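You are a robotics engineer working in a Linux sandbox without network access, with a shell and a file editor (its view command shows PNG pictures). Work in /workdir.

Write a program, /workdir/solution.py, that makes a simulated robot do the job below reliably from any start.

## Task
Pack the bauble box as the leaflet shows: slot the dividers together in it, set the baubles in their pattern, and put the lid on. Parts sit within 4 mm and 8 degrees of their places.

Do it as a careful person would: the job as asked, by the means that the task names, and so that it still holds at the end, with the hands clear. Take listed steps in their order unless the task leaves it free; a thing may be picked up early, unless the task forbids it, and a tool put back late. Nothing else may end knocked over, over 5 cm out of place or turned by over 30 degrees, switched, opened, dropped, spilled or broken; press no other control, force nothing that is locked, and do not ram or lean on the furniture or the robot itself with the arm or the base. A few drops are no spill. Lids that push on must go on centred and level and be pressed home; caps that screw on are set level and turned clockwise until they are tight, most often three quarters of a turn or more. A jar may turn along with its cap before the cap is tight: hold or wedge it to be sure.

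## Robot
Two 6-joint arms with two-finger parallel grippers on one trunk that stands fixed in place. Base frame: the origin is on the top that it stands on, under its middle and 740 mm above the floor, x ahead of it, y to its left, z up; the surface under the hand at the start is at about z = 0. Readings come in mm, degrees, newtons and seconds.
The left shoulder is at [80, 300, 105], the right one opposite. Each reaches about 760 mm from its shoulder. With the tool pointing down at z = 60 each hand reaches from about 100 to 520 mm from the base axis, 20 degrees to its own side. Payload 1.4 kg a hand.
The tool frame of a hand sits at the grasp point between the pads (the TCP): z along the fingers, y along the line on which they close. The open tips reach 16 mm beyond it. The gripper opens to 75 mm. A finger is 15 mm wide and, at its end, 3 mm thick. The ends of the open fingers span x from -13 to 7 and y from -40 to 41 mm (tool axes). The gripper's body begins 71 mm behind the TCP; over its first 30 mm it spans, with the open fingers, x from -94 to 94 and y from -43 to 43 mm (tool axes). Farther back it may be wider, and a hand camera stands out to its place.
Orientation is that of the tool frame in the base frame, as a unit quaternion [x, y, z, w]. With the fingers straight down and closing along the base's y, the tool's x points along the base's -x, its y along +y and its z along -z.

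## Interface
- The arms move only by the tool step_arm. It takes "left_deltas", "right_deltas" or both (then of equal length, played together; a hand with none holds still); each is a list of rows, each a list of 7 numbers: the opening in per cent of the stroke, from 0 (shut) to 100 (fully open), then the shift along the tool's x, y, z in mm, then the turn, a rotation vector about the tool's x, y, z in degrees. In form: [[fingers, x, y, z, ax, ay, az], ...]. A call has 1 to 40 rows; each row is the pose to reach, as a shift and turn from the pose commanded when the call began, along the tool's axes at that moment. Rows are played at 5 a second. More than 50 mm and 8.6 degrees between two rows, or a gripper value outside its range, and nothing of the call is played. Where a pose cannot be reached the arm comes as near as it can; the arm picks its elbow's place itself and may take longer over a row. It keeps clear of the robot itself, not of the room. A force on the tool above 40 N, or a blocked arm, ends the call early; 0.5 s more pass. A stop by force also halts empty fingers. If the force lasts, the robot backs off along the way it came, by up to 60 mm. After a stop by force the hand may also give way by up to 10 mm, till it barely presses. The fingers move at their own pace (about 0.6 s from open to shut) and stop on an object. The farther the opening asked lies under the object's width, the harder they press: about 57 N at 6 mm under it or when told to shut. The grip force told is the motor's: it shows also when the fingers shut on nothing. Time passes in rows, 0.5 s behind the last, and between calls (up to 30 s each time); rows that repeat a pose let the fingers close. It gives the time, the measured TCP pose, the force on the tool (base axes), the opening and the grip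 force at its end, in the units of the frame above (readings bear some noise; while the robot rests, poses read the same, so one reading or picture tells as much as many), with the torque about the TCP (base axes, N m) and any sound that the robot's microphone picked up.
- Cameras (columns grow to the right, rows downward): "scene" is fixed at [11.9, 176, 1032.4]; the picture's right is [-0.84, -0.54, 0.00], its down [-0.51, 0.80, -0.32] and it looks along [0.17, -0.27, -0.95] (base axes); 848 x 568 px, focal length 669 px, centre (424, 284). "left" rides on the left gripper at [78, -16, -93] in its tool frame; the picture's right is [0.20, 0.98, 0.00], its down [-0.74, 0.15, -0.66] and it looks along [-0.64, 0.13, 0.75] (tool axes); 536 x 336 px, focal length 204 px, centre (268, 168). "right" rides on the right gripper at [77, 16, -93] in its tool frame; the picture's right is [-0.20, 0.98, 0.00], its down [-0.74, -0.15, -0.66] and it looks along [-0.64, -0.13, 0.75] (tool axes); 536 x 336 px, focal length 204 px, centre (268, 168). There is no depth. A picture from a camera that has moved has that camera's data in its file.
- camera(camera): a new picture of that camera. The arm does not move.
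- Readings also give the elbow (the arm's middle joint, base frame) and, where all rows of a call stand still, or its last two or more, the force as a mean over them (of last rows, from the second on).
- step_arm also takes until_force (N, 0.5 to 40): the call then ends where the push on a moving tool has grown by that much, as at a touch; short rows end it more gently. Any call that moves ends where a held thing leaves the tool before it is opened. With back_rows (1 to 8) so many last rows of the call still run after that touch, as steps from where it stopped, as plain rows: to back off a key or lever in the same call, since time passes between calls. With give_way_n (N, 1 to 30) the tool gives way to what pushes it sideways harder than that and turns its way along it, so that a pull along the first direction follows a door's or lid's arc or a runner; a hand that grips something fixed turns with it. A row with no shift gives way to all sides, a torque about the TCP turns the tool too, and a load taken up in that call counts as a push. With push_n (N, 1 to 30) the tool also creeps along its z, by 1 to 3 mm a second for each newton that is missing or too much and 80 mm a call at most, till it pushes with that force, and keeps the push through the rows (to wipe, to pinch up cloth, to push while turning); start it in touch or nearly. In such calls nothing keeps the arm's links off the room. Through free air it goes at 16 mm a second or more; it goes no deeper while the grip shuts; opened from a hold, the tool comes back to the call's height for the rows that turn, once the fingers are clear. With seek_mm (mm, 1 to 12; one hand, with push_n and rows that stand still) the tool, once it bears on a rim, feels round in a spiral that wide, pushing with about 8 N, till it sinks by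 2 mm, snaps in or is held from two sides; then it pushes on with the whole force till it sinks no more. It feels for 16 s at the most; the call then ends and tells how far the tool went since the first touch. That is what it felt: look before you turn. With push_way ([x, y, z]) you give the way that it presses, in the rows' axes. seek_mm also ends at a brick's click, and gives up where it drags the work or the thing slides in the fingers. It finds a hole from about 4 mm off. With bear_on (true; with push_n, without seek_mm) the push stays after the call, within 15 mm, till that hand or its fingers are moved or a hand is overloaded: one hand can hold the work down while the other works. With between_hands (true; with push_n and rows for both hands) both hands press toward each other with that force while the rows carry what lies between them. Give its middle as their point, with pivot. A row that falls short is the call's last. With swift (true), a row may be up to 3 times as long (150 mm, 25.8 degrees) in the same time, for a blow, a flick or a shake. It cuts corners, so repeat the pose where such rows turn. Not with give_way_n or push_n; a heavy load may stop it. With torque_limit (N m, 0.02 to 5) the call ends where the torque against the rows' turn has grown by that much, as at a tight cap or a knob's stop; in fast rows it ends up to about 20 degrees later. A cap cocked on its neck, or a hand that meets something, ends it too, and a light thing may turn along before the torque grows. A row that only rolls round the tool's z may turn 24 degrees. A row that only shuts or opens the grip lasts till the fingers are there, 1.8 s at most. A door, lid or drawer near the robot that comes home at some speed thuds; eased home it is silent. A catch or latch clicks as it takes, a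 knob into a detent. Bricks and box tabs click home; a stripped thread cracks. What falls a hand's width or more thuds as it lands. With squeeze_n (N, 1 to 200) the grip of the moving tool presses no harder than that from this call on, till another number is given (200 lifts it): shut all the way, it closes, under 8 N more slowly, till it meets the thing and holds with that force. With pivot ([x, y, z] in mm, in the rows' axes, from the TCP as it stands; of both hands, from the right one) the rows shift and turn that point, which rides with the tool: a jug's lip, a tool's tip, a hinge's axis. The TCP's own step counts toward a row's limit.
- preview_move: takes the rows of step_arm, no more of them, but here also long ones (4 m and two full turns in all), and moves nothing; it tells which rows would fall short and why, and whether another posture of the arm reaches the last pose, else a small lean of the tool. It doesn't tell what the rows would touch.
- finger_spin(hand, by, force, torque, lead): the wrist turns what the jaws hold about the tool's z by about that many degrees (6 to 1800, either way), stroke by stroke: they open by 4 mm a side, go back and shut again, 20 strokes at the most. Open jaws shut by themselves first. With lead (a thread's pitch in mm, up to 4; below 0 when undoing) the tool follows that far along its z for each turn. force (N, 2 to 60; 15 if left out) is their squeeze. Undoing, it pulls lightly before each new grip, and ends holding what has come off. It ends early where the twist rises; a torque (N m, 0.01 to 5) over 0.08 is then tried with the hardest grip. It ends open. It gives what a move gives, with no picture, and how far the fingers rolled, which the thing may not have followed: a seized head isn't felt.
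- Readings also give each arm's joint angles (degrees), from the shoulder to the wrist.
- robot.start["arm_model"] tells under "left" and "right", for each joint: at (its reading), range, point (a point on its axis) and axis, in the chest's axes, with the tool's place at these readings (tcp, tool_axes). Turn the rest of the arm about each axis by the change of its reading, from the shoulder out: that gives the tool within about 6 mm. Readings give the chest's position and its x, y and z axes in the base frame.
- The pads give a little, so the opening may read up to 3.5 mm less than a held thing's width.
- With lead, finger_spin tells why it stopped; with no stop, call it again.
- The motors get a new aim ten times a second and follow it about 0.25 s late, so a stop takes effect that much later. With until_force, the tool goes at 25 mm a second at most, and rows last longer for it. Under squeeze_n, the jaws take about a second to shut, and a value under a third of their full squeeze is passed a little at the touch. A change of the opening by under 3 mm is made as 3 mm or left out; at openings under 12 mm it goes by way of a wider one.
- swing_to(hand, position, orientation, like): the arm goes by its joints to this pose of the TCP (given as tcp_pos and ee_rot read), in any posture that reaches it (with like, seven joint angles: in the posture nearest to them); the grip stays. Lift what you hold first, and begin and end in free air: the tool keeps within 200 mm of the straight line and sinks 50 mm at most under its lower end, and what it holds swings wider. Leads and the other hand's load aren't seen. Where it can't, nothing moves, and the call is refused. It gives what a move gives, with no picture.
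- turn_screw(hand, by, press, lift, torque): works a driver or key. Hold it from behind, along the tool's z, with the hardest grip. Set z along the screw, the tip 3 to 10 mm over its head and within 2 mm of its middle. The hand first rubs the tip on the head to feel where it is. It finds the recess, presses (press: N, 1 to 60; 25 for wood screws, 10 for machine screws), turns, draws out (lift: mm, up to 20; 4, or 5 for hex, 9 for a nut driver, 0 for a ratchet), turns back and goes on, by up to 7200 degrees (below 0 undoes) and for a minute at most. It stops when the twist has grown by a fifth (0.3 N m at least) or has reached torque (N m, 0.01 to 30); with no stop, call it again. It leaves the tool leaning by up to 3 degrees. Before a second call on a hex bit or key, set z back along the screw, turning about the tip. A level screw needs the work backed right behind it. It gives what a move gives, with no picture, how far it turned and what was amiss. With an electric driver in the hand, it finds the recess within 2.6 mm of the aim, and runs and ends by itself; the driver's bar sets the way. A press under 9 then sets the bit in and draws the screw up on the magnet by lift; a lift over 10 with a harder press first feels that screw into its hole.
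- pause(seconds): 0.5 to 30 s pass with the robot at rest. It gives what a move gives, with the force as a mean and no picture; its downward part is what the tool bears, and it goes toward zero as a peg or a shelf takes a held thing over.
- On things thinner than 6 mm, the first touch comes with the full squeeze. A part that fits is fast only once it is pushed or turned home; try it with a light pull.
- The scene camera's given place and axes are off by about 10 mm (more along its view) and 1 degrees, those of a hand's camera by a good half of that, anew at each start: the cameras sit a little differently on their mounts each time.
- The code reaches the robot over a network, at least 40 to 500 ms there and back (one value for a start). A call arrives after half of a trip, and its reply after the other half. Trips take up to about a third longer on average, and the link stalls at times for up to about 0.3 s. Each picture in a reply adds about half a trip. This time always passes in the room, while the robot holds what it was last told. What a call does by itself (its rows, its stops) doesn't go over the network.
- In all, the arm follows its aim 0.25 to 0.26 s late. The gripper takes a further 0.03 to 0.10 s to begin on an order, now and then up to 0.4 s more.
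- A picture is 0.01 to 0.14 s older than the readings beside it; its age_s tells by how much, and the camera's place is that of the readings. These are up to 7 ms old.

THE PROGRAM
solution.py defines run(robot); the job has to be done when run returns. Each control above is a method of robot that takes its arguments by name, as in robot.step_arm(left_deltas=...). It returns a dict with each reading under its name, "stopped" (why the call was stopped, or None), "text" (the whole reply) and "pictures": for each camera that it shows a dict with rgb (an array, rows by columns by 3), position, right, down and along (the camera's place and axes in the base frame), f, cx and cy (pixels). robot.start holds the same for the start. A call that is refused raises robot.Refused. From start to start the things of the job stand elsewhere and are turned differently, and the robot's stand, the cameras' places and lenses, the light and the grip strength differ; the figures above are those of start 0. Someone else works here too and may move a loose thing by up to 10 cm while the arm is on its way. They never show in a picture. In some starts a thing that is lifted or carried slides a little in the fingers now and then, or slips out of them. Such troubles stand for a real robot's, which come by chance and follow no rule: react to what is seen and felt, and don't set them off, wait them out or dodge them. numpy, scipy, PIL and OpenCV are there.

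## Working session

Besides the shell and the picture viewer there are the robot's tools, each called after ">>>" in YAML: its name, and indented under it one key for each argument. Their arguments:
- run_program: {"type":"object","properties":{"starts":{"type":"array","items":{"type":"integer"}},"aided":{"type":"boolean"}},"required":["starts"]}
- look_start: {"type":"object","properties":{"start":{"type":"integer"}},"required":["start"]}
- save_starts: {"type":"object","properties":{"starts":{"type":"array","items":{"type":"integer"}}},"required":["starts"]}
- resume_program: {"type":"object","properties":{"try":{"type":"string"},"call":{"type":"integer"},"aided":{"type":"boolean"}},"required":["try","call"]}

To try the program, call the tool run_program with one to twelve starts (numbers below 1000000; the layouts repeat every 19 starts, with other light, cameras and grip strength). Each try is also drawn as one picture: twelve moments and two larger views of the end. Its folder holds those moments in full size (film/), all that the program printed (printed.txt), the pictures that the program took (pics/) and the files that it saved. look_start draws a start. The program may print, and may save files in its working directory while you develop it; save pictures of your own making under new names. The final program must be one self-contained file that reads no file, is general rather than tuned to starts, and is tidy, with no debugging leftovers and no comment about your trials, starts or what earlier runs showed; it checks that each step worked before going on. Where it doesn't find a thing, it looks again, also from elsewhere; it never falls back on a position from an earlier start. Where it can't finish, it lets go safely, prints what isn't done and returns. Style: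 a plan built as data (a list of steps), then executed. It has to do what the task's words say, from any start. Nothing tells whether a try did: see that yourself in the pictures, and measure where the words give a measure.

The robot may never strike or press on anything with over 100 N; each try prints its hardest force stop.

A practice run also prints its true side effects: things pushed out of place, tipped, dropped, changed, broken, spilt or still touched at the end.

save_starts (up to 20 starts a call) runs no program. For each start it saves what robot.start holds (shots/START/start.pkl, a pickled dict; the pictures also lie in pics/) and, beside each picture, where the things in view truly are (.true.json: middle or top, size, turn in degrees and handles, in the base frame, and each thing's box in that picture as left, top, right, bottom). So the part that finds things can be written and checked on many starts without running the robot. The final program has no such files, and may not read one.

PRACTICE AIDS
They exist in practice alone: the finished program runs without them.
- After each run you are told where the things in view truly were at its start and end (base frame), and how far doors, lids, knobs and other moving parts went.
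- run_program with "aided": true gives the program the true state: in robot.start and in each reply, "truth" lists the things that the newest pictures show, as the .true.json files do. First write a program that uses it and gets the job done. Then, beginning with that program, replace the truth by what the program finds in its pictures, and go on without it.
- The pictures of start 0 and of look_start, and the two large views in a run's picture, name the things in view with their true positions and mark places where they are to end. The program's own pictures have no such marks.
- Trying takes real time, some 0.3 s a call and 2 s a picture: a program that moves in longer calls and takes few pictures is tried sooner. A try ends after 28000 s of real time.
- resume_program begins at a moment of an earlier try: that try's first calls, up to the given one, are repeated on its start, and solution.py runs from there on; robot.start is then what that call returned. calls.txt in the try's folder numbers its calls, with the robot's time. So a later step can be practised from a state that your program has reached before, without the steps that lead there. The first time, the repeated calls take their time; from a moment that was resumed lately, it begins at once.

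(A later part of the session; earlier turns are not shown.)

```bash
cd /workdir; cat src/world.py src/arm.py
```

```text
# What is known of the table.

PARKED = np.array([-40.0, -15.0, 100.0, 70.0, 90.0, 0.0])
ROBOT_FEET = [rod([0, 0, 0], [-20, 0, 700], 45)] + [rod([60, y, 0], [60, y, 70], 45) for y in (-300, 300)]
ROBOT_FEET += [rod([60, y - 80, 0], [60, y + 80, 0], 50) for y in (-300, 300)]
BOARD_HALF, BOARD_TO_GROOVES = (140.0, 105.0), 96.0
DIMPLES = grid((14, -48, -110), (-64, 0, 64), (IN_DIMPLE,)).T


def bump(place, width):
    """A weight for each cell of the map that falls off around a place."""
    return np.exp(-0.5 * np.sum(((MAP - np.asarray(place)[:2]) / width) ** 2, axis=2))


def levelled(pose, z=0.0):
    return flat_pose(pose[0, 3], pose[1, 3], z, yaw_of(pose))


class World:
    """The arms, and what is known of the things on the table."""

    def __init__(self, robot, parts):
        self.robot, self.calibration, self.parts = robot, Calibration(), parts
        self.arms = {side: Arm(robot, side) for side in ("left", "right")}
        self.box, self.lanes, self.boards, self.leaflet_foot, self.left_edge = None, 0.0, {}, 450.0, 580.0
        self.loose, self.packed, self.done, self.dimples, self.unread, self.disturbed = [], {}, set(), [], [], False
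        self.unseen, self.wood, self.lookouts = bump((300, 50), (170, 380)), np.zeros(MAP.shape[:2]), []
        for arm in self.arms.values():
            arm.fellow = self.arms["left" if arm.side == "right" else "right"]
            self.calibration.enrol(arm)
            self.calibration.see_tips(arm, View(robot.start["pictures"][arm.side], arm.balance, arm.opening))

    def fixtures(self):
        """The table, the leaflet's slope, the walls behind and beside the table, and the robot's own feet."""
        return [block(frame(None, [300, 0, -100]), (900, 900), 100),
                block(frame(ry(18), [self.leaflet_foot + 10, 100, 0]), (10, 900), 290),
                block(frame(None, [self.leaflet_foot + 290, 0, 0]), (100, 900), 900),
                block(frame(None, [300, self.left_edge + 85, 0]), (900, 100), 900),
                *ROBOT_FEET]

    def overhead(self, arm):
        """What an arm keeps clear of on its way above the table."""
        return Solids(self.fixtures() + [block(frame(), (900, 900), ALL_BELOW)] + arm.fellow.solids(arm.fellow.joints))

    def around(self, without=None, extra=()):
        """What a hand keeps clear of down among the things."""
        items = self.fixtures() + [block(board, BOARD_HALF, BOARD_TOP) for board in self.boards.values()] + list(extra)
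        items += [(self.box @ frame(None, (low + high) / 2), (high - low) / 2, 0.0)
                  for low, high in np.array(wall_blocks())]
        items += [solid for thing in self.loose if thing is not without for solid in thing.solids(thing.pose)]
        items += [solid for step, thing in self.packed.items() if thing is not without
                  for solid in thing.solids(self.box @ step.place)]
        return Solids(items)

    def beside(self, arm, without=None):
        """The same, with the other arm parked."""
        return self.around(without, arm.fellow.solids(PARKED))

    def hider(self, view):
        """A test for the points that the box's walls or its dividers hide in a picture."""
        blocks, back = wall_blocks(), inverse(self.box)
        for step in self.packed:
            if step.kind is Divider:
                corners = apply(step.place, Divider.CORNERS)
                blocks.append([corners.min(axis=0), corners.max(axis=0)])
        return lambda points: shadowed(apply(back, points), apply(back, view.pose[:3, 3]), blocks)

    def in_box(self, place):
        return np.abs(apply(inverse(self.box), place)[:2]).max() < BOX_INNER

    def cell(self, place):
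        """Where a bauble belongs in the cell of the box that is nearest to a place."""
        steps = np.round(apply(inverse(self.box), place)[:2] / CELLS)
        return apply(self.box, np.r_[CELLS * steps, IN_BOX])

    def lies_at(self, thing, step):
        return np.linalg.norm(thing.place - apply(self.box, step.place[:3, 3])) < 15.0

    def held(self):
        """The grasp of the hand that holds a part, if one does."""
        return self.arms["left"].held or self.arms["right"].held

    def rest_height(self, place):
        """How high the centre of a bauble lies that rests at a place."""
        if self.in_box(place):
            return IN_BOX
        if any(np.linalg.norm(dimple[:2] - place[:2]) < 12 for dimple in self.dimples):
            return IN_DIMPLE
        on_board = any((np.abs(apply(inverse(board), place)[:2]) < BOARD_HALF).all() for board in self.boards.values())
        return BOARD_TOP + BALL if on_board else ON_TABLE

    def park(self, arm):
        if np.abs(arm.joints - PARKED).max() > 5.0:
            arm.go(PARKED, self.overhead(arm))

    def go(self, arm, goal, **options):
        """Takes an arm through free air, with the other one out of its way."""
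        self.park(arm.fellow)
        arm.go(goal, self.overhead(arm), **options)

    def look_at(self, target, distances, sights=(-UP,), earlier=(), rays=(15, 24)):
        """Pictures a target along one of the sights, as nearly as may be, and not along the earlier ones."""
        options, apart = [], 12.0 if self.in_box(target) else 32.0
        for arm in [self.held().arm] if self.held() else self.arms.values():
            solids = Solids(self.fixtures() + [block(frame(), (900, 900), ALL_BELOW)] + arm.fellow.solids(PARKED))
            q, sight, distance = viewpoints(arm, target, solids, distances, rays)
            cost = 0.5 * angle_between(sight[:, None], np.array(sights)).min(axis=1) + 0.15 * distance
            cost += 3.0 * (travel(arm.joints, q) + travel(arm.fellow.joints, PARKED))
            for old in earlier:
                cost += 1.2 * np.maximum(apart - angle_between(sight, old), 0.0)
            options += [(cost.min(), arm.side, q[np.argmin(cost)])] if len(q) else []
        if not options:
            raise Failure("no camera can get a view of that place")
        _, side, goal = min(options)
        self.go(self.arms[side], goal)
        view = (self.held() or self.arms[side]).look()
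        view.sight = unit(target - view.pose[:3, 3])
        return view

    def circle_box(self, arm):
        """Pictures the box from postures that differ, until the arm's errors are known; gives the views."""
        views, done, lost = [], [], self.box is None
        places = itertools.cycle([(320, 60), (300, 200), (300, -100), (200, 60), (400, 60)])
        for distance in (380, 200, 300, 220, 260, 200, 330, 240, 300, 200, 280, 340):
            if self.calibration.knows(arm):
                break
            self.park(arm.fellow)
            target = np.r_[next(places), BOX_HEIGHT] if lost else self.box[:3, 3] + BOX_HEIGHT * UP
            distances = [380] if lost else [distance, distance + 90]
            q, sight, _ = viewpoints(arm, target, self.overhead(arm), distances, [20])
            if not len(q):
                continue
            novelty = np.min([np.linalg.norm((q - old) * [1, 1, 1, 0.7, 1, 0.4], axis=1) for old in done]
                             + [np.full(len(q), 55.0)], axis=0)
            done.append(q[np.argmax(novelty - 0.6 * angle_between(sight, -UP) - 6.0 * travel(arm.joints, q))])
            self.go(arm, done[-1])
            views.append(arm.look())
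            self.calibration.see_tips(arm, views[-1])
            fit = find_box(views[-1], rough=True)
            lost = fit is None and (self.box is None or not lost)
            if fit is not None:
                self.calibration.see_box(arm, fit)
                self.box = levelled(arm.pose @ arm.mount @ fit.pose)
        return views

    def calibrate(self):
        """Learns both arms' errors from views of the box, and gives the views."""
        for arm in self.arms.values():
            arm.swing(arm.joints)
        views = [view for arm in 2 * list(self.arms.values()) for view in self.circle_box(arm)]
        for arm in self.arms.values():
            if not self.calibration.knows(arm, 2, 0):
                raise Failure(f"the {arm.side} camera didn't find the box")
        for view in views:
            view.tool = view.arm.errors.tool(*view.state)
            view.pose = view.tool @ view.arm.mount
        return views

    def see_box(self, view, anywhere=True):
        """The box as this picture has it, or None; keeps track of its place and of the way that its guides run."""
        fit = fit_box(view, self.box, False, (10, 5, 3, 2), True) if self.wanted(Divider, "green") == 0 else None
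        fit = fit or fit_box(view, self.box, False, (10, 5, 3, 2)) or (find_box(view) if anywhere else None)
        if fit is None:
            return None
        place = fit.place @ frame(rz(90.0 * np.round(wrap(yaw_of(self.box) - yaw_of(fit.place)) / 90.0)))
        if not self.packed:
            (red, seen), (other_red, other_seen) = (lane_redness(view, place @ frame(rz(turn))) for turn in (0, 90))
            self.lanes = min(self.lanes, 1.0) + red / (seen + 10.0) - other_red / (other_seen + 10.0)
            if self.lanes < 0.0:
                place, self.lanes = place @ frame(rz(90)), -self.lanes
        self.box = levelled(place)
        return place

    def box_stays(self, view):
        """Whether a picture from close by still shows the box where it was."""
        fit = fit_box(view, self.box, False, (10, 5, 3, 2))
        return fit is not None and np.linalg.norm(fit.place[:3, 3] - self.box[:3, 3]) < 12.0

    def look_at_box(self, spot=(0.0, 0.0, BOX_HEIGHT), distances=(200, 240, 290), sights=(-UP,), earlier=()):
        """A picture of a spot in the box, and the box as it has it. The sights are given in the box's axes."""
        earlier, wide = list(earlier), False
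        for _ in range(6):
            target = apply(self.box, spot)
            view = self.look_at(target, (330, 390) if wide else distances, sights @ self.box[:3, :3].T, earlier)
            place = self.see_box(view)
            if place is not None and not wide and np.linalg.norm(apply(place, spot) - target) < 25.0:
                self.see_cells(view, place)
                return view, place
            wide, earlier = place is None, earlier + [view.sight] * (place is None)
        raise Failure("the box isn't to be seen")

    def see_cells(self, view, box):
        """Takes note of baubles that have fallen into the box."""
        if self.wanted(Divider, "green") == 0:
            for step in self.parts:
                if step.kind is Bauble and step not in self.packed:
                    centre = apply(box, step.place[:3, 3])
                    colour = occupant(view, centre, self.hider(view))
                    if colour and len(self.known(Bauble, colour)) < self.wanted(Bauble, colour):
                        self.take_in(Bauble(colour, frame(None, centre), 3.0))

    def lose(self, thing):
        """Forgets a part that isn't where it was; it is looked for around there."""
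        self.loose = [other for other in self.loose if other is not thing]
        self.unseen += bump(thing.place, 90.0)

    def wanted(self, kind, colour):
        """How many such parts are still to be packed."""
        return sum(step.kind is kind and step.colour == colour and step not in self.packed for step in self.parts)

    def known(self, kind, colour):
        return [thing for thing in self.loose if isinstance(thing, kind) and thing.colour == colour]

    def open_ground(self, view, kind):
        """The cells of the map on which such a loose part may be looked for in this picture."""
        spots = np.dstack([MAP, np.full(MAP.shape[:2], 24.0)])
        taken = ROBOT_FEET + [block(self.box, (BOX_HALF + 8,) * 2, 60)]
        taken += [ball(apply(lid.pose, 10 * UP), 45.0) for lid in self.known(Lid, "pink")]
        if kind is Bauble:
            taken += [block(thing.pose, (DIVIDER_HALF, 8.0), 60) for thing in self.loose if isinstance(thing, Divider)]
        if len(self.boards) == 2:
            middle = np.mean([board[1, 3] for board in self.boards.values()])
            taken.append(block(frame(None, [self.leaflet_foot + 200, middle, 0]), (200, 270), 60))
        back, eye = inverse(self.box), view.pose[:3, 3]
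        hidden = shadowed(apply(back, spots.reshape(-1, 3)), apply(back, eye), wall_blocks()).reshape(MAP.shape[:2])
        free = (Solids(taken).gaps(spots) > 6.0) & (np.linalg.norm(spots - eye, axis=2) < 480)
        return free & ~hidden if kind is Bauble else free

    def see_table(self, view):
        """Keeps track of how far the table is known to reach, and of where it has been looked over."""
        table, sight = view.from_above(np.float32(view.table), 0.0)
        rows = np.nonzero((cv2.erode(table, np.ones((3, 3), np.uint8)) > 0.9).sum(axis=0) > 15)[0]
        self.left_edge = max([self.left_edge, *MAP[0, rows, 1]])
        distance = np.linalg.norm(np.dstack([MAP, 0 * table]) - view.pose[:3, 3], axis=2)
        self.unseen *= 1.0 - 0.85 * cv2.erode(sight, np.ones((17, 17), np.uint8)) * ramp(-distance, -520, -380)
        wood = view.from_above(view.shade("wood"), BOARD_TOP)[0]
        self.wood = np.maximum(self.wood, cv2.erode(wood, np.ones((3, 3), np.uint8)))

    def note(self, view):
        """Brings what is known of the loose parts up to date with a picture. Baubles wait till the boards are known."""
        other = view.arm.fellow.solids(view.other_joints, 0.0)
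        for thing in self.loose:
            if thing.missing(view, self.around(thing, other)):
                self.lose(thing)
        sorts = dict.fromkeys((step.kind, step.colour) for step in self.parts if step not in self.packed)
        for kind, colour in sorted(sorts, key=lambda sort: sort[0] is Bauble):
            if kind is Bauble and len(self.boards) < 2:
                self.unread.append(view)
                break
            for thing in kind.find(self, view, colour):
                if Solids(other).gaps(np.linspace(thing.place, view.pose[:3, 3], 20)).min() > 0:
                    self.take_in(thing)
            if kind is Divider and not any(step.colour == colour for step in self.packed):
                self.place_board(colour)

    def take_in(self, thing):
        for old in self.known(type(thing), thing.colour):
            if isinstance(thing, Lid) or np.linalg.norm(old.place - thing.place) < 30.0:
                return old.merge(thing)
        self.loose.append(thing)

    def rested(self, sphere):
        """Sets a sighted bauble down on what lies under it; false if its outline speaks against every such place."""
        heights = np.array([IN_DIMPLE, IN_BOX, ON_TABLE, BOARD_TOP + BALL])
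        heights = [z for z in heights if self.rest_height(sphere.at_height(z, 0.0)) == z and sphere.sound(z, z)]
        if heights:
            sphere.centre = sphere.at_height(min(heights, key=lambda z: abs(z - sphere.free[2])))
        return bool(heights) or (sphere.doubt < 2.0 and sphere.sound(ON_TABLE, ALL_BELOW))

    def place_board(self, colour):
< truncated lines 273-305 >
...p.add(BOARD_HALF, 25.0)).any(axis=2)
            ground = (MAP[..., 0] < self.leaflet_foot + 20) & (MAP[..., 1] < self.left_edge + 60)
            weight = cv2.GaussianBlur(np.float32((self.unseen + 3.0 * self.wood) * ground), (0, 0), 20.0)
            spot = np.r_[MAP[np.unravel_index(np.argmax(weight), weight.shape)], 20.0]
            earlier = [sight for old, sight in self.lookouts if np.linalg.norm(old - spot) < 130]
            self.unseen *= 1.0 - 0.5 * bump(spot, 70.0)
            self.wood *= 1.0 - 0.5 * bump(spot, 70.0)
            try:
                view = self.look_at(spot, (270, 310, 360), [unit([0.4, 0.0, -1.0])], earlier[-3:], (20, 28))
            except Failure:
                continue
            self.lookouts.append((spot, view.sight))
            self.see_box(view, anywhere=False)
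            self.see_table(view)
            self.note(view)
        return enough()

    def all_known(self):
        sorts = {(step.kind, step.colour) for step in self.parts}
        return all(len(self.known(*sort)) >= self.wanted(*sort) for sort in sorts)

    def survey(self):
        """Finds the box, then the boards by their dividers, then the other parts."""
        views = self.calibrate()
        self.unseen = bump(self.box[:3, 3] + [40, 0, 0], (170, 330))
        for view in views:
            self.see_box(view)
            self.see_table(view)
            self.note(view)
        self.unseen = np.sqrt(self.unseen * bump(self.box[:3, 3] + [40, 0, 0], (170, 330)))
        if not self.search(lambda: len(self.boards) == 2, 20):
            raise Failure("the dividers aren't to be found")
        while self.unread:
            self.note(self.unread.pop(0))
        self.search(self.all_known, 6)


# Moving an arm.


class Failure(Exception):
    """A step didn't work out; it may be tried again."""


class Arm:
    """One arm, moved in true joint angles: the calibration and the joints' friction are allowed for."""

    JOINT_PACE = np.array([7.0, 7.0, 8.0, 8.0, 8.0, 8.0])
    STIFFNESS = np.array([80.0, 80.0, 80.0, 40.0, 20.0, 20.0])
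    IN_THE_OPEN = np.array([20.0, -12.0, 98.0, 72.0, 90.0])
    GUARDED = np.array([[41, 13, -145, 31], [-40, 0, -119, 56], [-9, -32, -85, 22], [-19, 22, -98, 36]], float)
    BOWS = sorted(itertools.product((-10, 0, 6, 12, 20, 30, 42), (-40, -26, -14, 0, 5, 14, 26)), key=np.linalg.norm)

    def __init__(self, robot, side):
        self.robot, self.side, self.motors = robot, side, Chain(side)
        self.friction, self.sag = np.array([0.25, 0.65, 0.6, 0.3, 0.4, 0.3]), np.zeros(6)
        self.slack, self.read, self.held, self.fellow, self.adrift = 0.0, None, None, None, False
        self.take(robot.start)
        self.aim, self.grip = self.motors.tool(self.read), min(self.opening, 75.0)
        self.given_mount, self.balance = inverse(self.aim) @ picture_pose(robot.start["pictures"][side]), Balance()
        self.correct(np.zeros(len(Errors.SPREAD)))

    def errors_for(self, values):
        return Errors(values, self.motors, self.given_mount)

    def correct(self, values):
        self.errors = self.errors_for(values)
        self.chain, self.mount = Chain(self.side, self.errors.stand), self.errors.mount

    def take(self, reply):
        """Keeps the readings of a reply."""
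        read = np.delete(reply[f"{self.side}_joint angles"], 2).astype(float)
        finer = self.motors.solve(frame(self.motors.tool(read)[:3, :3], reply[f"{self.side}_tcp_pos"]))
        read = finer if np.abs(finer - read).max() < 0.3 else read
        if self.read is not None:
            self.slack = self.slack_after(self.slack, read[0] - self.read[0])
        self.read, self.opening, self.stopped = read, float(reply[f"{self.side}_opening"]), reply.get("stopped")
        if f"{self.side} hand out of reach" in reply.get("text", ""):
            self.stopped = self.stopped or "out of reach"

    @staticmethod
    def slack_after(slack, turn):
        return float(np.clip(slack - turn / Errors.PLAY, -1.0, 1.0))

    def read_for(self, q, slack=0.0):
        """The readings at true joint angles."""
        return q - self.errors.offsets(q - self.errors.offsets(q), slack)

    @property
    def joints(self):
        return self.read + self.errors.offsets(self.read, self.slack)

    @property
    def pose(self):
        return self.chain.tool(self.joints)

    def margin(self, q):
        """How far true joint angles keep from the ends of their ranges."""
        read = self.read_for(q)
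        return np.minimum(read - Chain.LOW, Chain.HIGH - read).min(axis=-1)

    def above(self, pose, height):
        """A tool pose raised by a height, and leant out a little if the arm is at the end of its range there.

        Near the arm's foot, fingers that point back are drawn out and straightened on the way.
        """
        near = np.linalg.norm((pose[..., :3, 3] - self.chain.base)[..., :2], axis=-1) < 150.0
        out = height * near * np.maximum(pose[..., 2, 0], 0.0) / np.maximum(-pose[..., 2, 2], 0.5)
        shift = np.multiply.outer(height, UP) - out[..., None] * unit(pose[..., :3, 2] * [1, 1, 0])
        pose = frame(pose[..., :3, :3] @ ry(-0.3 * out), pose[..., :3, 3] + shift)
        read, pivot = self.read_for(self.chain.solve(pose)), 30.0 * UP
        lean = np.clip(np.maximum(read[..., 3] - 85.0, (36.0 - read[..., 2]) / 4), 0.0, 0.09 * height)
        plane = rz(self.chain.sign * read[..., 0])
        turn = plane @ ry(-lean) @ np.swapaxes(plane, -1, -2) @ pose[..., :3, :3]
        return frame(turn, apply(pose, pivot) - turn @ pivot)

    def balls(self, opening, loaded=True):
        hand = hand_balls(opening, self.motors.sign)
        return np.vstack([hand, self.held.balls()]) if self.held and loaded else hand

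    def clearance(self, q, solids, opening=None, loaded=True):
        """Least gap of hand, load and forearm to the solids and the arm's upper part, and of the wrist to its axis."""
        tool = self.chain.tool(q)
        built = self.motors.solve(tool)
        _, elbow, hinge, _ = self.motors.links(built)
        balls = self.balls(self.opening if opening is None else opening, loaded)
        hand = (solids.gaps(apply(tool, balls[:, :3])) - balls[:, 3]).min(axis=-1)
        forearm = solids.gaps(np.stack([hinge, (hinge + elbow) / 2, elbow], axis=-2)) - [70.0, 45.0, 45.0]
        own = self.motors.from_upper_arm(built, balls, 0.0) - 30.0
        guarded = self.motors.from_upper_arm(self.read_for(q), self.GUARDED * [1, self.motors.sign, 1, 1], 75.0)
        wrist = np.linalg.norm((apply(tool, Chain.WRIST_IN_TOOL) - self.chain.base)[..., :2], axis=-1) - 35.0
        return np.min([hand, forearm.min(axis=-1), own, guarded, wrist], axis=0)

    def solids(self, q, berth=45.0):
        """The arm's links and its hand, with a berth around them."""
        shoulder, elbow, hinge, tool = self.chain.links(q)
        joints = [shoulder, elbow, hinge, apply(tool, [-44, 0, -110])]
        return ([rod(a, b, 48.0 + berth) for a, b in zip(joints, joints[1:])]
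                + [(tool @ frame(None, [3, 0, -60]), (90, 60, 65), 10.0 + berth)])

    def swing(self, q):
        """Goes to joint angles by the robot's own means, which also fixes the commanded pose."""
        read = self.read_for(q)
        aim = self.motors.tool(read)
        self.take(self.robot.swing_to(hand=self.side, position=aim[:3, 3].tolist(), like=np.insert(read, 2, 0).tolist(),
                                      orientation=Rotation.from_matrix(aim[:3, :3]).as_quat().tolist()))
        self.aim, self.adrift = self.motors.tool(self.read) if self.stopped else aim, bool(self.stopped)

    def send(self, aims, **options):
        """Plays motor angles, a row each; false if the robot stopped."""
        poses, last = [], self.motors.solve(self.aim)
        for aim in aims:
            for count in itertools.count(1):
                part = self.motors.tool(np.linspace(last, aim, count + 1))
                if (strides(part) < [8.5, 49.0]).all():
                    break
            poses, last = poses + list(part[1:]), aim
        while poses:
            steps = np.array([offset_from(self.aim, pose) for pose in poses[:40]])
            count = int(np.argmax(np.r_[np.linalg.norm(steps[:, :3], axis=1) > 165.0, True]))
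            rows = np.c_[np.full(count, self.grip / 0.75), steps[:count, 3:], steps[:count, :3]]
            self.take(self.robot.step_arm(**{f"{self.side}_deltas": rows.tolist()}, **options))
            if self.stopped:
                self.aim, self.adrift = self.motors.tool(self.read), True
                return False
            self.aim, poses = poses[count - 1], poses[count:]
        return True

    def follow(self, path, free=True, **options):
        """Follows true joint angles, a row each. In free air it learns how far the joints trail."""
        aims, last, slack, way = [], self.joints, self.slack, np.zeros(6)
        start = last
        for q in path:
            way, slack = np.clip(way + (q - last) / 0.12, -1, 1), self.slack_after(slack, q[0] - last[0])
            aims.append(self.read_for(q, slack) + self.sag + self.friction * way)
            last = q
        done = self.send(aims, **options)
        if done and free:
            short = np.clip(last - self.joints, -0.5, 0.5) * (np.abs(last - start) > 1.0) * (np.abs(way) == 1.0)
            self.friction = np.clip(self.friction + 0.12 * short * way, 0.1, 1.6)
            self.sag = np.clip(self.sag + 0.12 * short, -1.0, 1.0)
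        return done

    def line(self, *poses, pace=12.0, free=True, **options):
        """Moves the tool in straight lines through the poses, at about so many mm a row."""
        path, last = [], self.pose
        for number, pose in enumerate(poses, 1):
            turn, shift = rotvec(last[:3, :3].T @ pose[:3, :3]), pose[:3, 3] - last[:3, 3]
            count = int(np.ceil(max(np.linalg.norm(shift), 2.5 * np.linalg.norm(turn), 0.1) / pace))
            for share in shares(count, number == len(poses)):
                path.append(self.chain.solve(frame(last[:3, :3] @ rot(turn * share), last[:3, 3] + shift * share)))
            last = pose
        if self.margin(np.array(path)).min() < -1.0:
            raise Failure("a straight move is out of reach")
        return self.follow(path, free, **options)

    def settle(self, pose, across=0.9, height=1.3, tries=3):
        """Corrects the tool's place until it is near enough to the pose."""
        for _ in range(tries):
            miss = pose[:3, 3] - self.pose[:3, 3]
            if np.hypot(miss[0], miss[1]) < across and abs(miss[2]) < height:
                return True
            self.follow([self.chain.solve(pose)], False)
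        return False

    def bowed(self, start, goal, solids, room=18.0):
        """A way between joint angles, bowed up, back or out as far as the solids ask for, and the room it spares."""
        share = np.linspace(0, 1, 25)[:, None]
        near = np.minimum(self.clearance(np.array([start, goal]), solids), room)
        wanted = np.minimum(np.minimum(near[0] + 150 * share, near[1] + 150 * (1 - share)), room)[:, 0] - 2.0
        bow = np.sin(np.pi / 2 * np.clip(np.minimum(share, 1 - share) / 0.3, 0, 1))
        best = None
        for lift, back in self.BOWS:
            path = start + (goal - start) * (share ** 2 * (3 - 2 * share) if lift or back else share)
            path = path + bow * [0, -lift, back, 0, 0, 0]
            path[1:-1] += np.clip(self.read_for(path[1:-1]), Chain.LOW + 1, Chain.HIGH - 1) - self.read_for(path[1:-1])
            spare = (self.clearance(path, solids) - wanted).min()
            if best is None or spare > best[0]:
                best = spare, path
            if spare >= 0:
                break
        return best

    def route(self, goal, solids):
        """A way through the joints to the goal: direct, or else by way of a posture in the open."""
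        spare, path = self.bowed(self.joints, goal, solids)
        if spare < -4.0:
            middle = np.r_[self.IN_THE_OPEN, (self.joints[5] + goal[5]) / 2]
            spares, legs = zip(self.bowed(self.joints, middle, solids), self.bowed(middle, goal, solids))
            if min(spares) > spare:
                spare, path = min(spares), np.vstack(legs)
        if spare < -12.0:
            raise Failure("no clear way for the arm")
        return path

    def go(self, goal, solids, **options):
        """Moves through free air to a tool pose or to joint angles."""
        path = self.route(self.chain.solve(goal) if goal.ndim == 2 else goal, solids)
        cost = np.c_[strides(self.chain.tool(path)) / [7.8, 42.0], np.abs(np.diff(path, axis=0)) / self.JOINT_PACE]
        run = np.r_[0.0, np.cumsum(cost.max(axis=1) + 1e-6)]
        stops = run[-1] * shares(int(np.ceil(run[-1])), True)
        if not self.follow(np.column_stack([np.interp(stops, run, joint) for joint in path.T]), **options):
            raise Failure(f"the {self.side} arm stopped: {self.stopped}")
        if self.adrift or np.abs(path[-1] - self.joints).max() > 5.0:
            self.swing(path[-1])

    def set_grip(self, opening, **options):
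        """Opens or shuts the fingers while the arm keeps its place, and waits till they rest."""
        self.grip, here = opening, self.read + self.sag
        for _ in range(4):
            before = self.opening
            self.send([here], **options)
            if min(abs(self.opening - before), abs(self.opening - opening) - 1.0) < 0.8:
                break

    def yielding(self, force):
        """How far the motors' aims must lie beyond the joints for the tool to push with a force."""
        places = self.chain.tool(self.joints + np.vstack([np.zeros(6), 0.01 * np.eye(6)]))[:, :3, 3]
        return np.degrees(np.degrees((places[1:] - places[0]) / 10.0) @ force / self.STIFFNESS)

    def press(self, force, rows=2):
        """Pushes down with about so many newtons, and eases off again."""
        here, beyond = self.read + self.sag, self.yielding(-force * UP)
        done = self.send([here + share * beyond for share in [0.25, 0.5, 0.75] + [1.0] * rows])
        lowest = self.pose
        self.send([self.read + self.sag + share * beyond for share in (0.5 * done, 0.0)])
        return lowest

    def look(self):
        view = View(self.robot.camera(camera=self.side)["pictures"][self.side], self.balance, self.opening)
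        view.pose, view.tool, view.arm, view.state = self.pose @ self.mount, self.pose, self, (self.read, self.slack)
        view.other_joints = self.fellow.joints
        return view


def strides(poses):
    """The turn and the shift from each pose to the next."""
    return np.linalg.norm(np.reshape([offset_from(a, b) for a, b in zip(poses, poses[1:])], (-1, 2, 3)), axis=2)


def shares(count, ease):
    """Parts of a way for so many rows; eased, one more row slows down at the end."""
    if not ease:
        return np.arange(1, count + 1) / count
    return np.r_[np.arange(1, count) / count, 1.0 - 0.25 / count, 1.0]
```

```bash
cd /workdir; ls runs | tail -30; grep -E "PRINT|!|STEP|sits False|roll_back" runs/043_start109/dev.txt | head -60; echo; head -60 runs/043_start109/dev.txt
```

```text
3526_l
3528_l
3531_l
3537_l
3547_l
3551_l
3568_l
3582_l
3596_l
4300_l
4301_l
4302_l
4303_l
4304_l
4305_l
4306_l
4307_l
4308_l
4309_l
4310_l
4311_l
720_start3
820_start2
909_start5
910_start13
911_start0
912_start0
913_start5
916_start5
920_start11
 218.0 #102 p22 STEP red divider in the first guides EXC
 218.0 #102 p22 PRINT red divider in the first guides: it doesn't go in
 326.6 #166 p30 STEP red divider in the first guides EXC
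 326.6 #166 p30 PRINT red divider in the first guides: it doesn't go in
 435.3 #232 p38 STEP red divider in the first guides EXC
 435.3 #232 p38 PRINT red divider in the first guides: it doesn't go in
 546.6 #295 p46 STEP red divider in the first guides EXC
 546.6 #295 p46 PRINT red divider in the first guides: it doesn't go in
 591.3 #324 p53 STEP red divider in the first guides None
 754.0 #379 p75 STEP red divider in the second guides EXC
 754.0 #379 p75 PRINT red divider in the second guides: no red divider is to be found
 822.2 #405 p85 STEP red divider in the second guides EXC
 822.2 #405 p85 PRINT red divider in the second guides: no red divider is to be found
 913.1 #437 p97 STEP red divider in the second guides EXC
 913.1 #437 p97 PRINT red divider in the second guides: no red divider is to be found
 967.9 #457 p106 STEP red divider in the second guides EXC
 967.9 #457 p106 PRINT red divider in the second guides: no red divider is to be found
1017.0 #475 p114 STEP red divider in the second guides EXC
1017.0 #475 p114 PRINT red divider in the second guides: no red divider is to be found
1058.7 #491 p121 STEP red divider in the second guides EXC
1058.7 #491 p121 PRINT red divider in the second guides: no red divider is to be found
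1106.4 #510 p130 STEP red divider in the second guides EXC
1106.4 #510 p130 PRINT red divider in the second guides: no red divider is to be found
1151.3 #529 p138 STEP red divider in the second guides EXC
1151.3 #529 p138 PRINT red divider in the second guides: no red divider is to be found
1159.1 #531 p138 PRINT Not done: red divider in the second guides; green divider in the first notches; green divider in the second notches; silver bauble in the middle; gold bauble at the first side; gold bauble at the second side; gold bauble at the third side; gold bauble at the fourth side; red bauble in the first corner; red bauble in the second corner; red bauble in the third corner; red bauble in the fourth corner; pink lid on the box

  63.4 #31 p12     box [325.7 211.2   0.3] yaw 29.5 tilt 0.1 lanes 0.7 ([232.0, 206.0, 27.0], 29.0)
  63.4 #31 p12     box [326.1 211.4  -0.6] yaw 29.5 tilt 0.0 lanes 1.6 ([232.0, 206.0, 27.0], 29.0)
  63.4 #31 p12     box [325.8 211.3   0.3] yaw 29.4 tilt 0.0 lanes 1.9 ([232.0, 206.0, 27.0], 29.0)
  63.4 #31 p12     box [325.8 211.2   0.1] yaw 29.5 tilt 0.0 lanes 1.9 ([232.0, 206.0, 27.0], 29.0)
  63.4 #31 p12     box [324.7 211.2  -0.1] yaw 29.4 tilt 0.1 lanes 1.1 ([232.0, 206.0, 27.0], 29.0)
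  63.4 #31 p12     box [326.  211.6  -0.9] yaw 29.4 tilt 0.1 lanes 1.8 ([232.0, 206.0, 27.0], 29.0)
  86.1 #35 p14     box not seen
  86.1 #35 p14 known the green divider [463.8 -49.6   6. ] | est-true [-0.2  1.4  0. ] tilt 0/0 dyaw -0.2
  86.1 #35 p14 known the red divider [426.8 464.    6. ] | est-true [ 0.8 -1.   0. ] tilt 0/0 dyaw -0.5
  86.1 #35 p14 known the pink lid [286.  557.4  14.2] | est-true [-0.2 -0.2  1. ] tilt 7/7 dyaw -0.6
  86.1 #35 p14 known the red divider [471.  416.8   6. ] | est-true [ -3.  -46.2   0. ] tilt 0/0 dyaw -0.1
  86.1 #35 p14 known the red divider [474.9 461.9   6. ] | est-true [ 0.9 -1.1  0. ] tilt 0/0 dyaw -0.6
  86.1 #35 p14 known the green divider [415.1 -50.1   6. ] | est-true [-0.9  0.9  0. ] tilt 0/0 dyaw -0.1
  86.1 #35 p14 known the silver bauble [ 234.3 -117.8   29.9] | est-true [ 0.3  0.2 -0.1] tilt 0/0
  86.1 #35 p14 known the gold bauble [297.2  10.   29.6] | est-true [ 2.2 -1.  -0.4] tilt 0/0
  86.1 #35 p14 known the gold bauble [166.3  -8.8  17.7] | est-true [ 0.3 -0.8 -0.3] tilt 0/0
  86.1 #35 p14 known the gold bauble [ 145.8 -119.6   17.9] | est-true [-0.2 -0.6 -0.1] tilt 0/0
  86.1 #35 p14 known the red bauble [357.8 -51.8  29.9] | est-true [-0.2  0.2 -0.1] tilt 0/0
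  86.1 #35 p14 known the red bauble [360.2  11.   29.7] | est-true [ 3.2 -1.  -0.3] tilt 0/0
  86.1 #35 p14 known the red bauble [ 296.7 -117.2   29.9] | est-true [ 0.7 -0.2 -0.1] tilt 0/0
  86.1 #35 p14 known the red bauble [298.1 -54.3  29.5] | est-true [ 2.1 -1.3 -0.5] tilt 0/0
  86.1 #35 p14 known the gold bauble [ 358.  -115.7   29.7] | est-true [ 0.   0.3 -0.3] tilt 0/0
  86.1 #35 p14 leaflet 512.7885017652329 left edge 748.0
 107.8 #37 p15     refit True [471.3 413.8   6. ] | est-true [ -2.7 -49.2   0. ] tilt 0/0 dyaw -0.2 
 107.8 #37 p15   inspect the red divider True [471.3 413.8   6. ] | est-true [ -2.7 -49.2   0. ] tilt 0/0 dyaw -0.2
 112.7 #39 p16     refit False [471.3 413.8   6. ] | est-true [ -2.7 -49.2   0. ] tilt 0/0 dyaw -0.2 
 115.2 #40 p16       line come_down z 59 miss [-0.9 -1.  -5.8] [-0.5  0.2  0.2] F [4.1, 1.2, 1.2]
 120.4 #45 p16      down [0.9 0.1 0.8]
 121.8 #47 p17     held open 1.5 [-8.5  0.  40.6] | est-true [ -1.4 -49.2   0. ] tilt 0/0 dyaw -0.4 fit None
 124.5 #48 p17   pick None left the red divider cost 4 rel 5 open 1.5 [-17.9  36.3  61.5  81.4  95.1  69.7]
 127.6 #50 p18     held open 1.5 [-8.5  0.  40.6] | est-true [-42.4 -22.4   1.5] tilt 0/1 dyaw 0.3 fit None
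 127.6 #50 p18   over True [ 29.  -11.6 118.4  71.5  93.6  57.3]
 134.3 #56 p18       line slide_home z 87 miss [1.1 0.1 6.3] [ 0.1 -0.4 -0.1] F [0.7, -0.8, 7.1]
 137.0 #57 p18       line wiggle z 87 miss [0.6 0.  6.2] [ 0.4 -0.4 -0.2] F [1.8, -0.6, 5.6]
 139.7 #58 p18       line wiggle z 87 miss [ 0.7 -0.5  5.9] [ 0.5 -0.7 -0.1] F [1.8, -2.1, 4.8]
 143.4 #59 p18       line wiggle z 87 miss [ 1.2 -1.1  5.6] [ 0.9 -0.8 -0.2] F [2.0, -1.1, 5.3]
 143.4 #59 p18   slide_home False
 146.5 #62 p19     held open 1.5 [-8.5  0.  40.6] | est-true [-42.3 -23.9   0.8] tilt 1/0 dyaw -0.5 fit None
 146.5 #62 p19   over True [ 28.4 -11.2 118.8  71.2  93.7  56.8]
 149.7 #64 p19       line slide_home z 86 miss [3.2 0.6 5.4] [ 0.1 -0.8 -0.2] F [0.9, 0.1, 7.7]
 152.4 #65 p19       line wiggle z 86 miss [ 1.6 -0.   5.6] [ 0.6 -0.9 -0.2] F [3.6, -0.2, 5.9]
 155.2 #66 p19       line wiggle z 86 miss [ 1.3 -0.8  5.8] [ 0.8 -0.7 -0.1] F [1.7, -0.7, 5.0]
 158.9 #67 p19       line wiggle z 86 miss [ 1.9 -0.4  5.5] [ 0.4 -0.9 -0.2] F [1.7, 0.0, 4.9]
 158.9 #67 p19   slide_home False
 162.0 #70 p20     held open 1.5 [-8.5  0.  40.6] | est-true [-42.3 -23.1   0.2] tilt 1/0 dyaw -0.4 fit None
 162.0 #70 p20   over True [ 28.3 -10.8 118.1  71.4  93.8  56.8]
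 167.0 #74 p20       line slide_home z 87 miss [0.7 0.4 5.7] [-0.2 -0.3  0. ] F [-0.2, -0.5, 7.7]
 169.7 #75 p20       line wiggle z 87 miss [0.6 0.4 5.4] [ 0.1 -0.7 -0. ] F [0.3, -0.7, 5.9]
 172.4 #76 p20       line wiggle z 87 miss [ 0.2 -0.5  5.5] [ 0.2 -0.6 -0.2] F [2.0, -0.3, 5.9]
 176.2 #77 p20       line wiggle z 87 miss [ 0.3 -0.2  5.3] [ 0.4 -0.9 -0.2] F [1.7, -0.8, 5.0]
 176.2 #77 p20   slide_home False
 179.2 #80 p21     held open 1.5 [-8.5  0.  40.6] | est-true [-42.4 -23.8   0.1] tilt 0/0 dyaw 0.2 fit None
 179.2 #80 p21   over True [ 27.5 -10.5 117.9  71.2  93.7  56.7]
 182.5 #82 p21       line slide_home z 86 miss [0.5 0.4 5.2] [ 0.1 -0.4 -0.1] F [-0.1, -2.4, 8.5]
 185.2 #83 p21       line wiggle z 86 miss [0.8 0.3 5.4] [ 0.3 -0.6  0.1] F [1.3, -0.4, 5.8]
 188.0 #84 p21       line wiggle z 86 miss [-0.2 -0.4  5.4] [ 0.6 -0.7 -0. ] F [2.1, 0.0, 6.1]
 191.7 #85 p21       line wiggle z 86 miss [ 0.5 -0.1  5. ] [ 0.5 -1.  -0. ] F [1.5, -0.1, 5.3]
 191.7 #85 p21   slide_home False
 196.2 #88 p22     held open 1.5 [-8.5  0.  40.6] | est-true [ -1.8 -48.3  -0.9] tilt 1/1 dyaw -0.4 fit None
 203.8 #94 p22       line slide_home z 49 miss [-0.3 -0.3  6.3] [-0.   0.1  0.1] F [1.2, 0.6, 5.5]
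```

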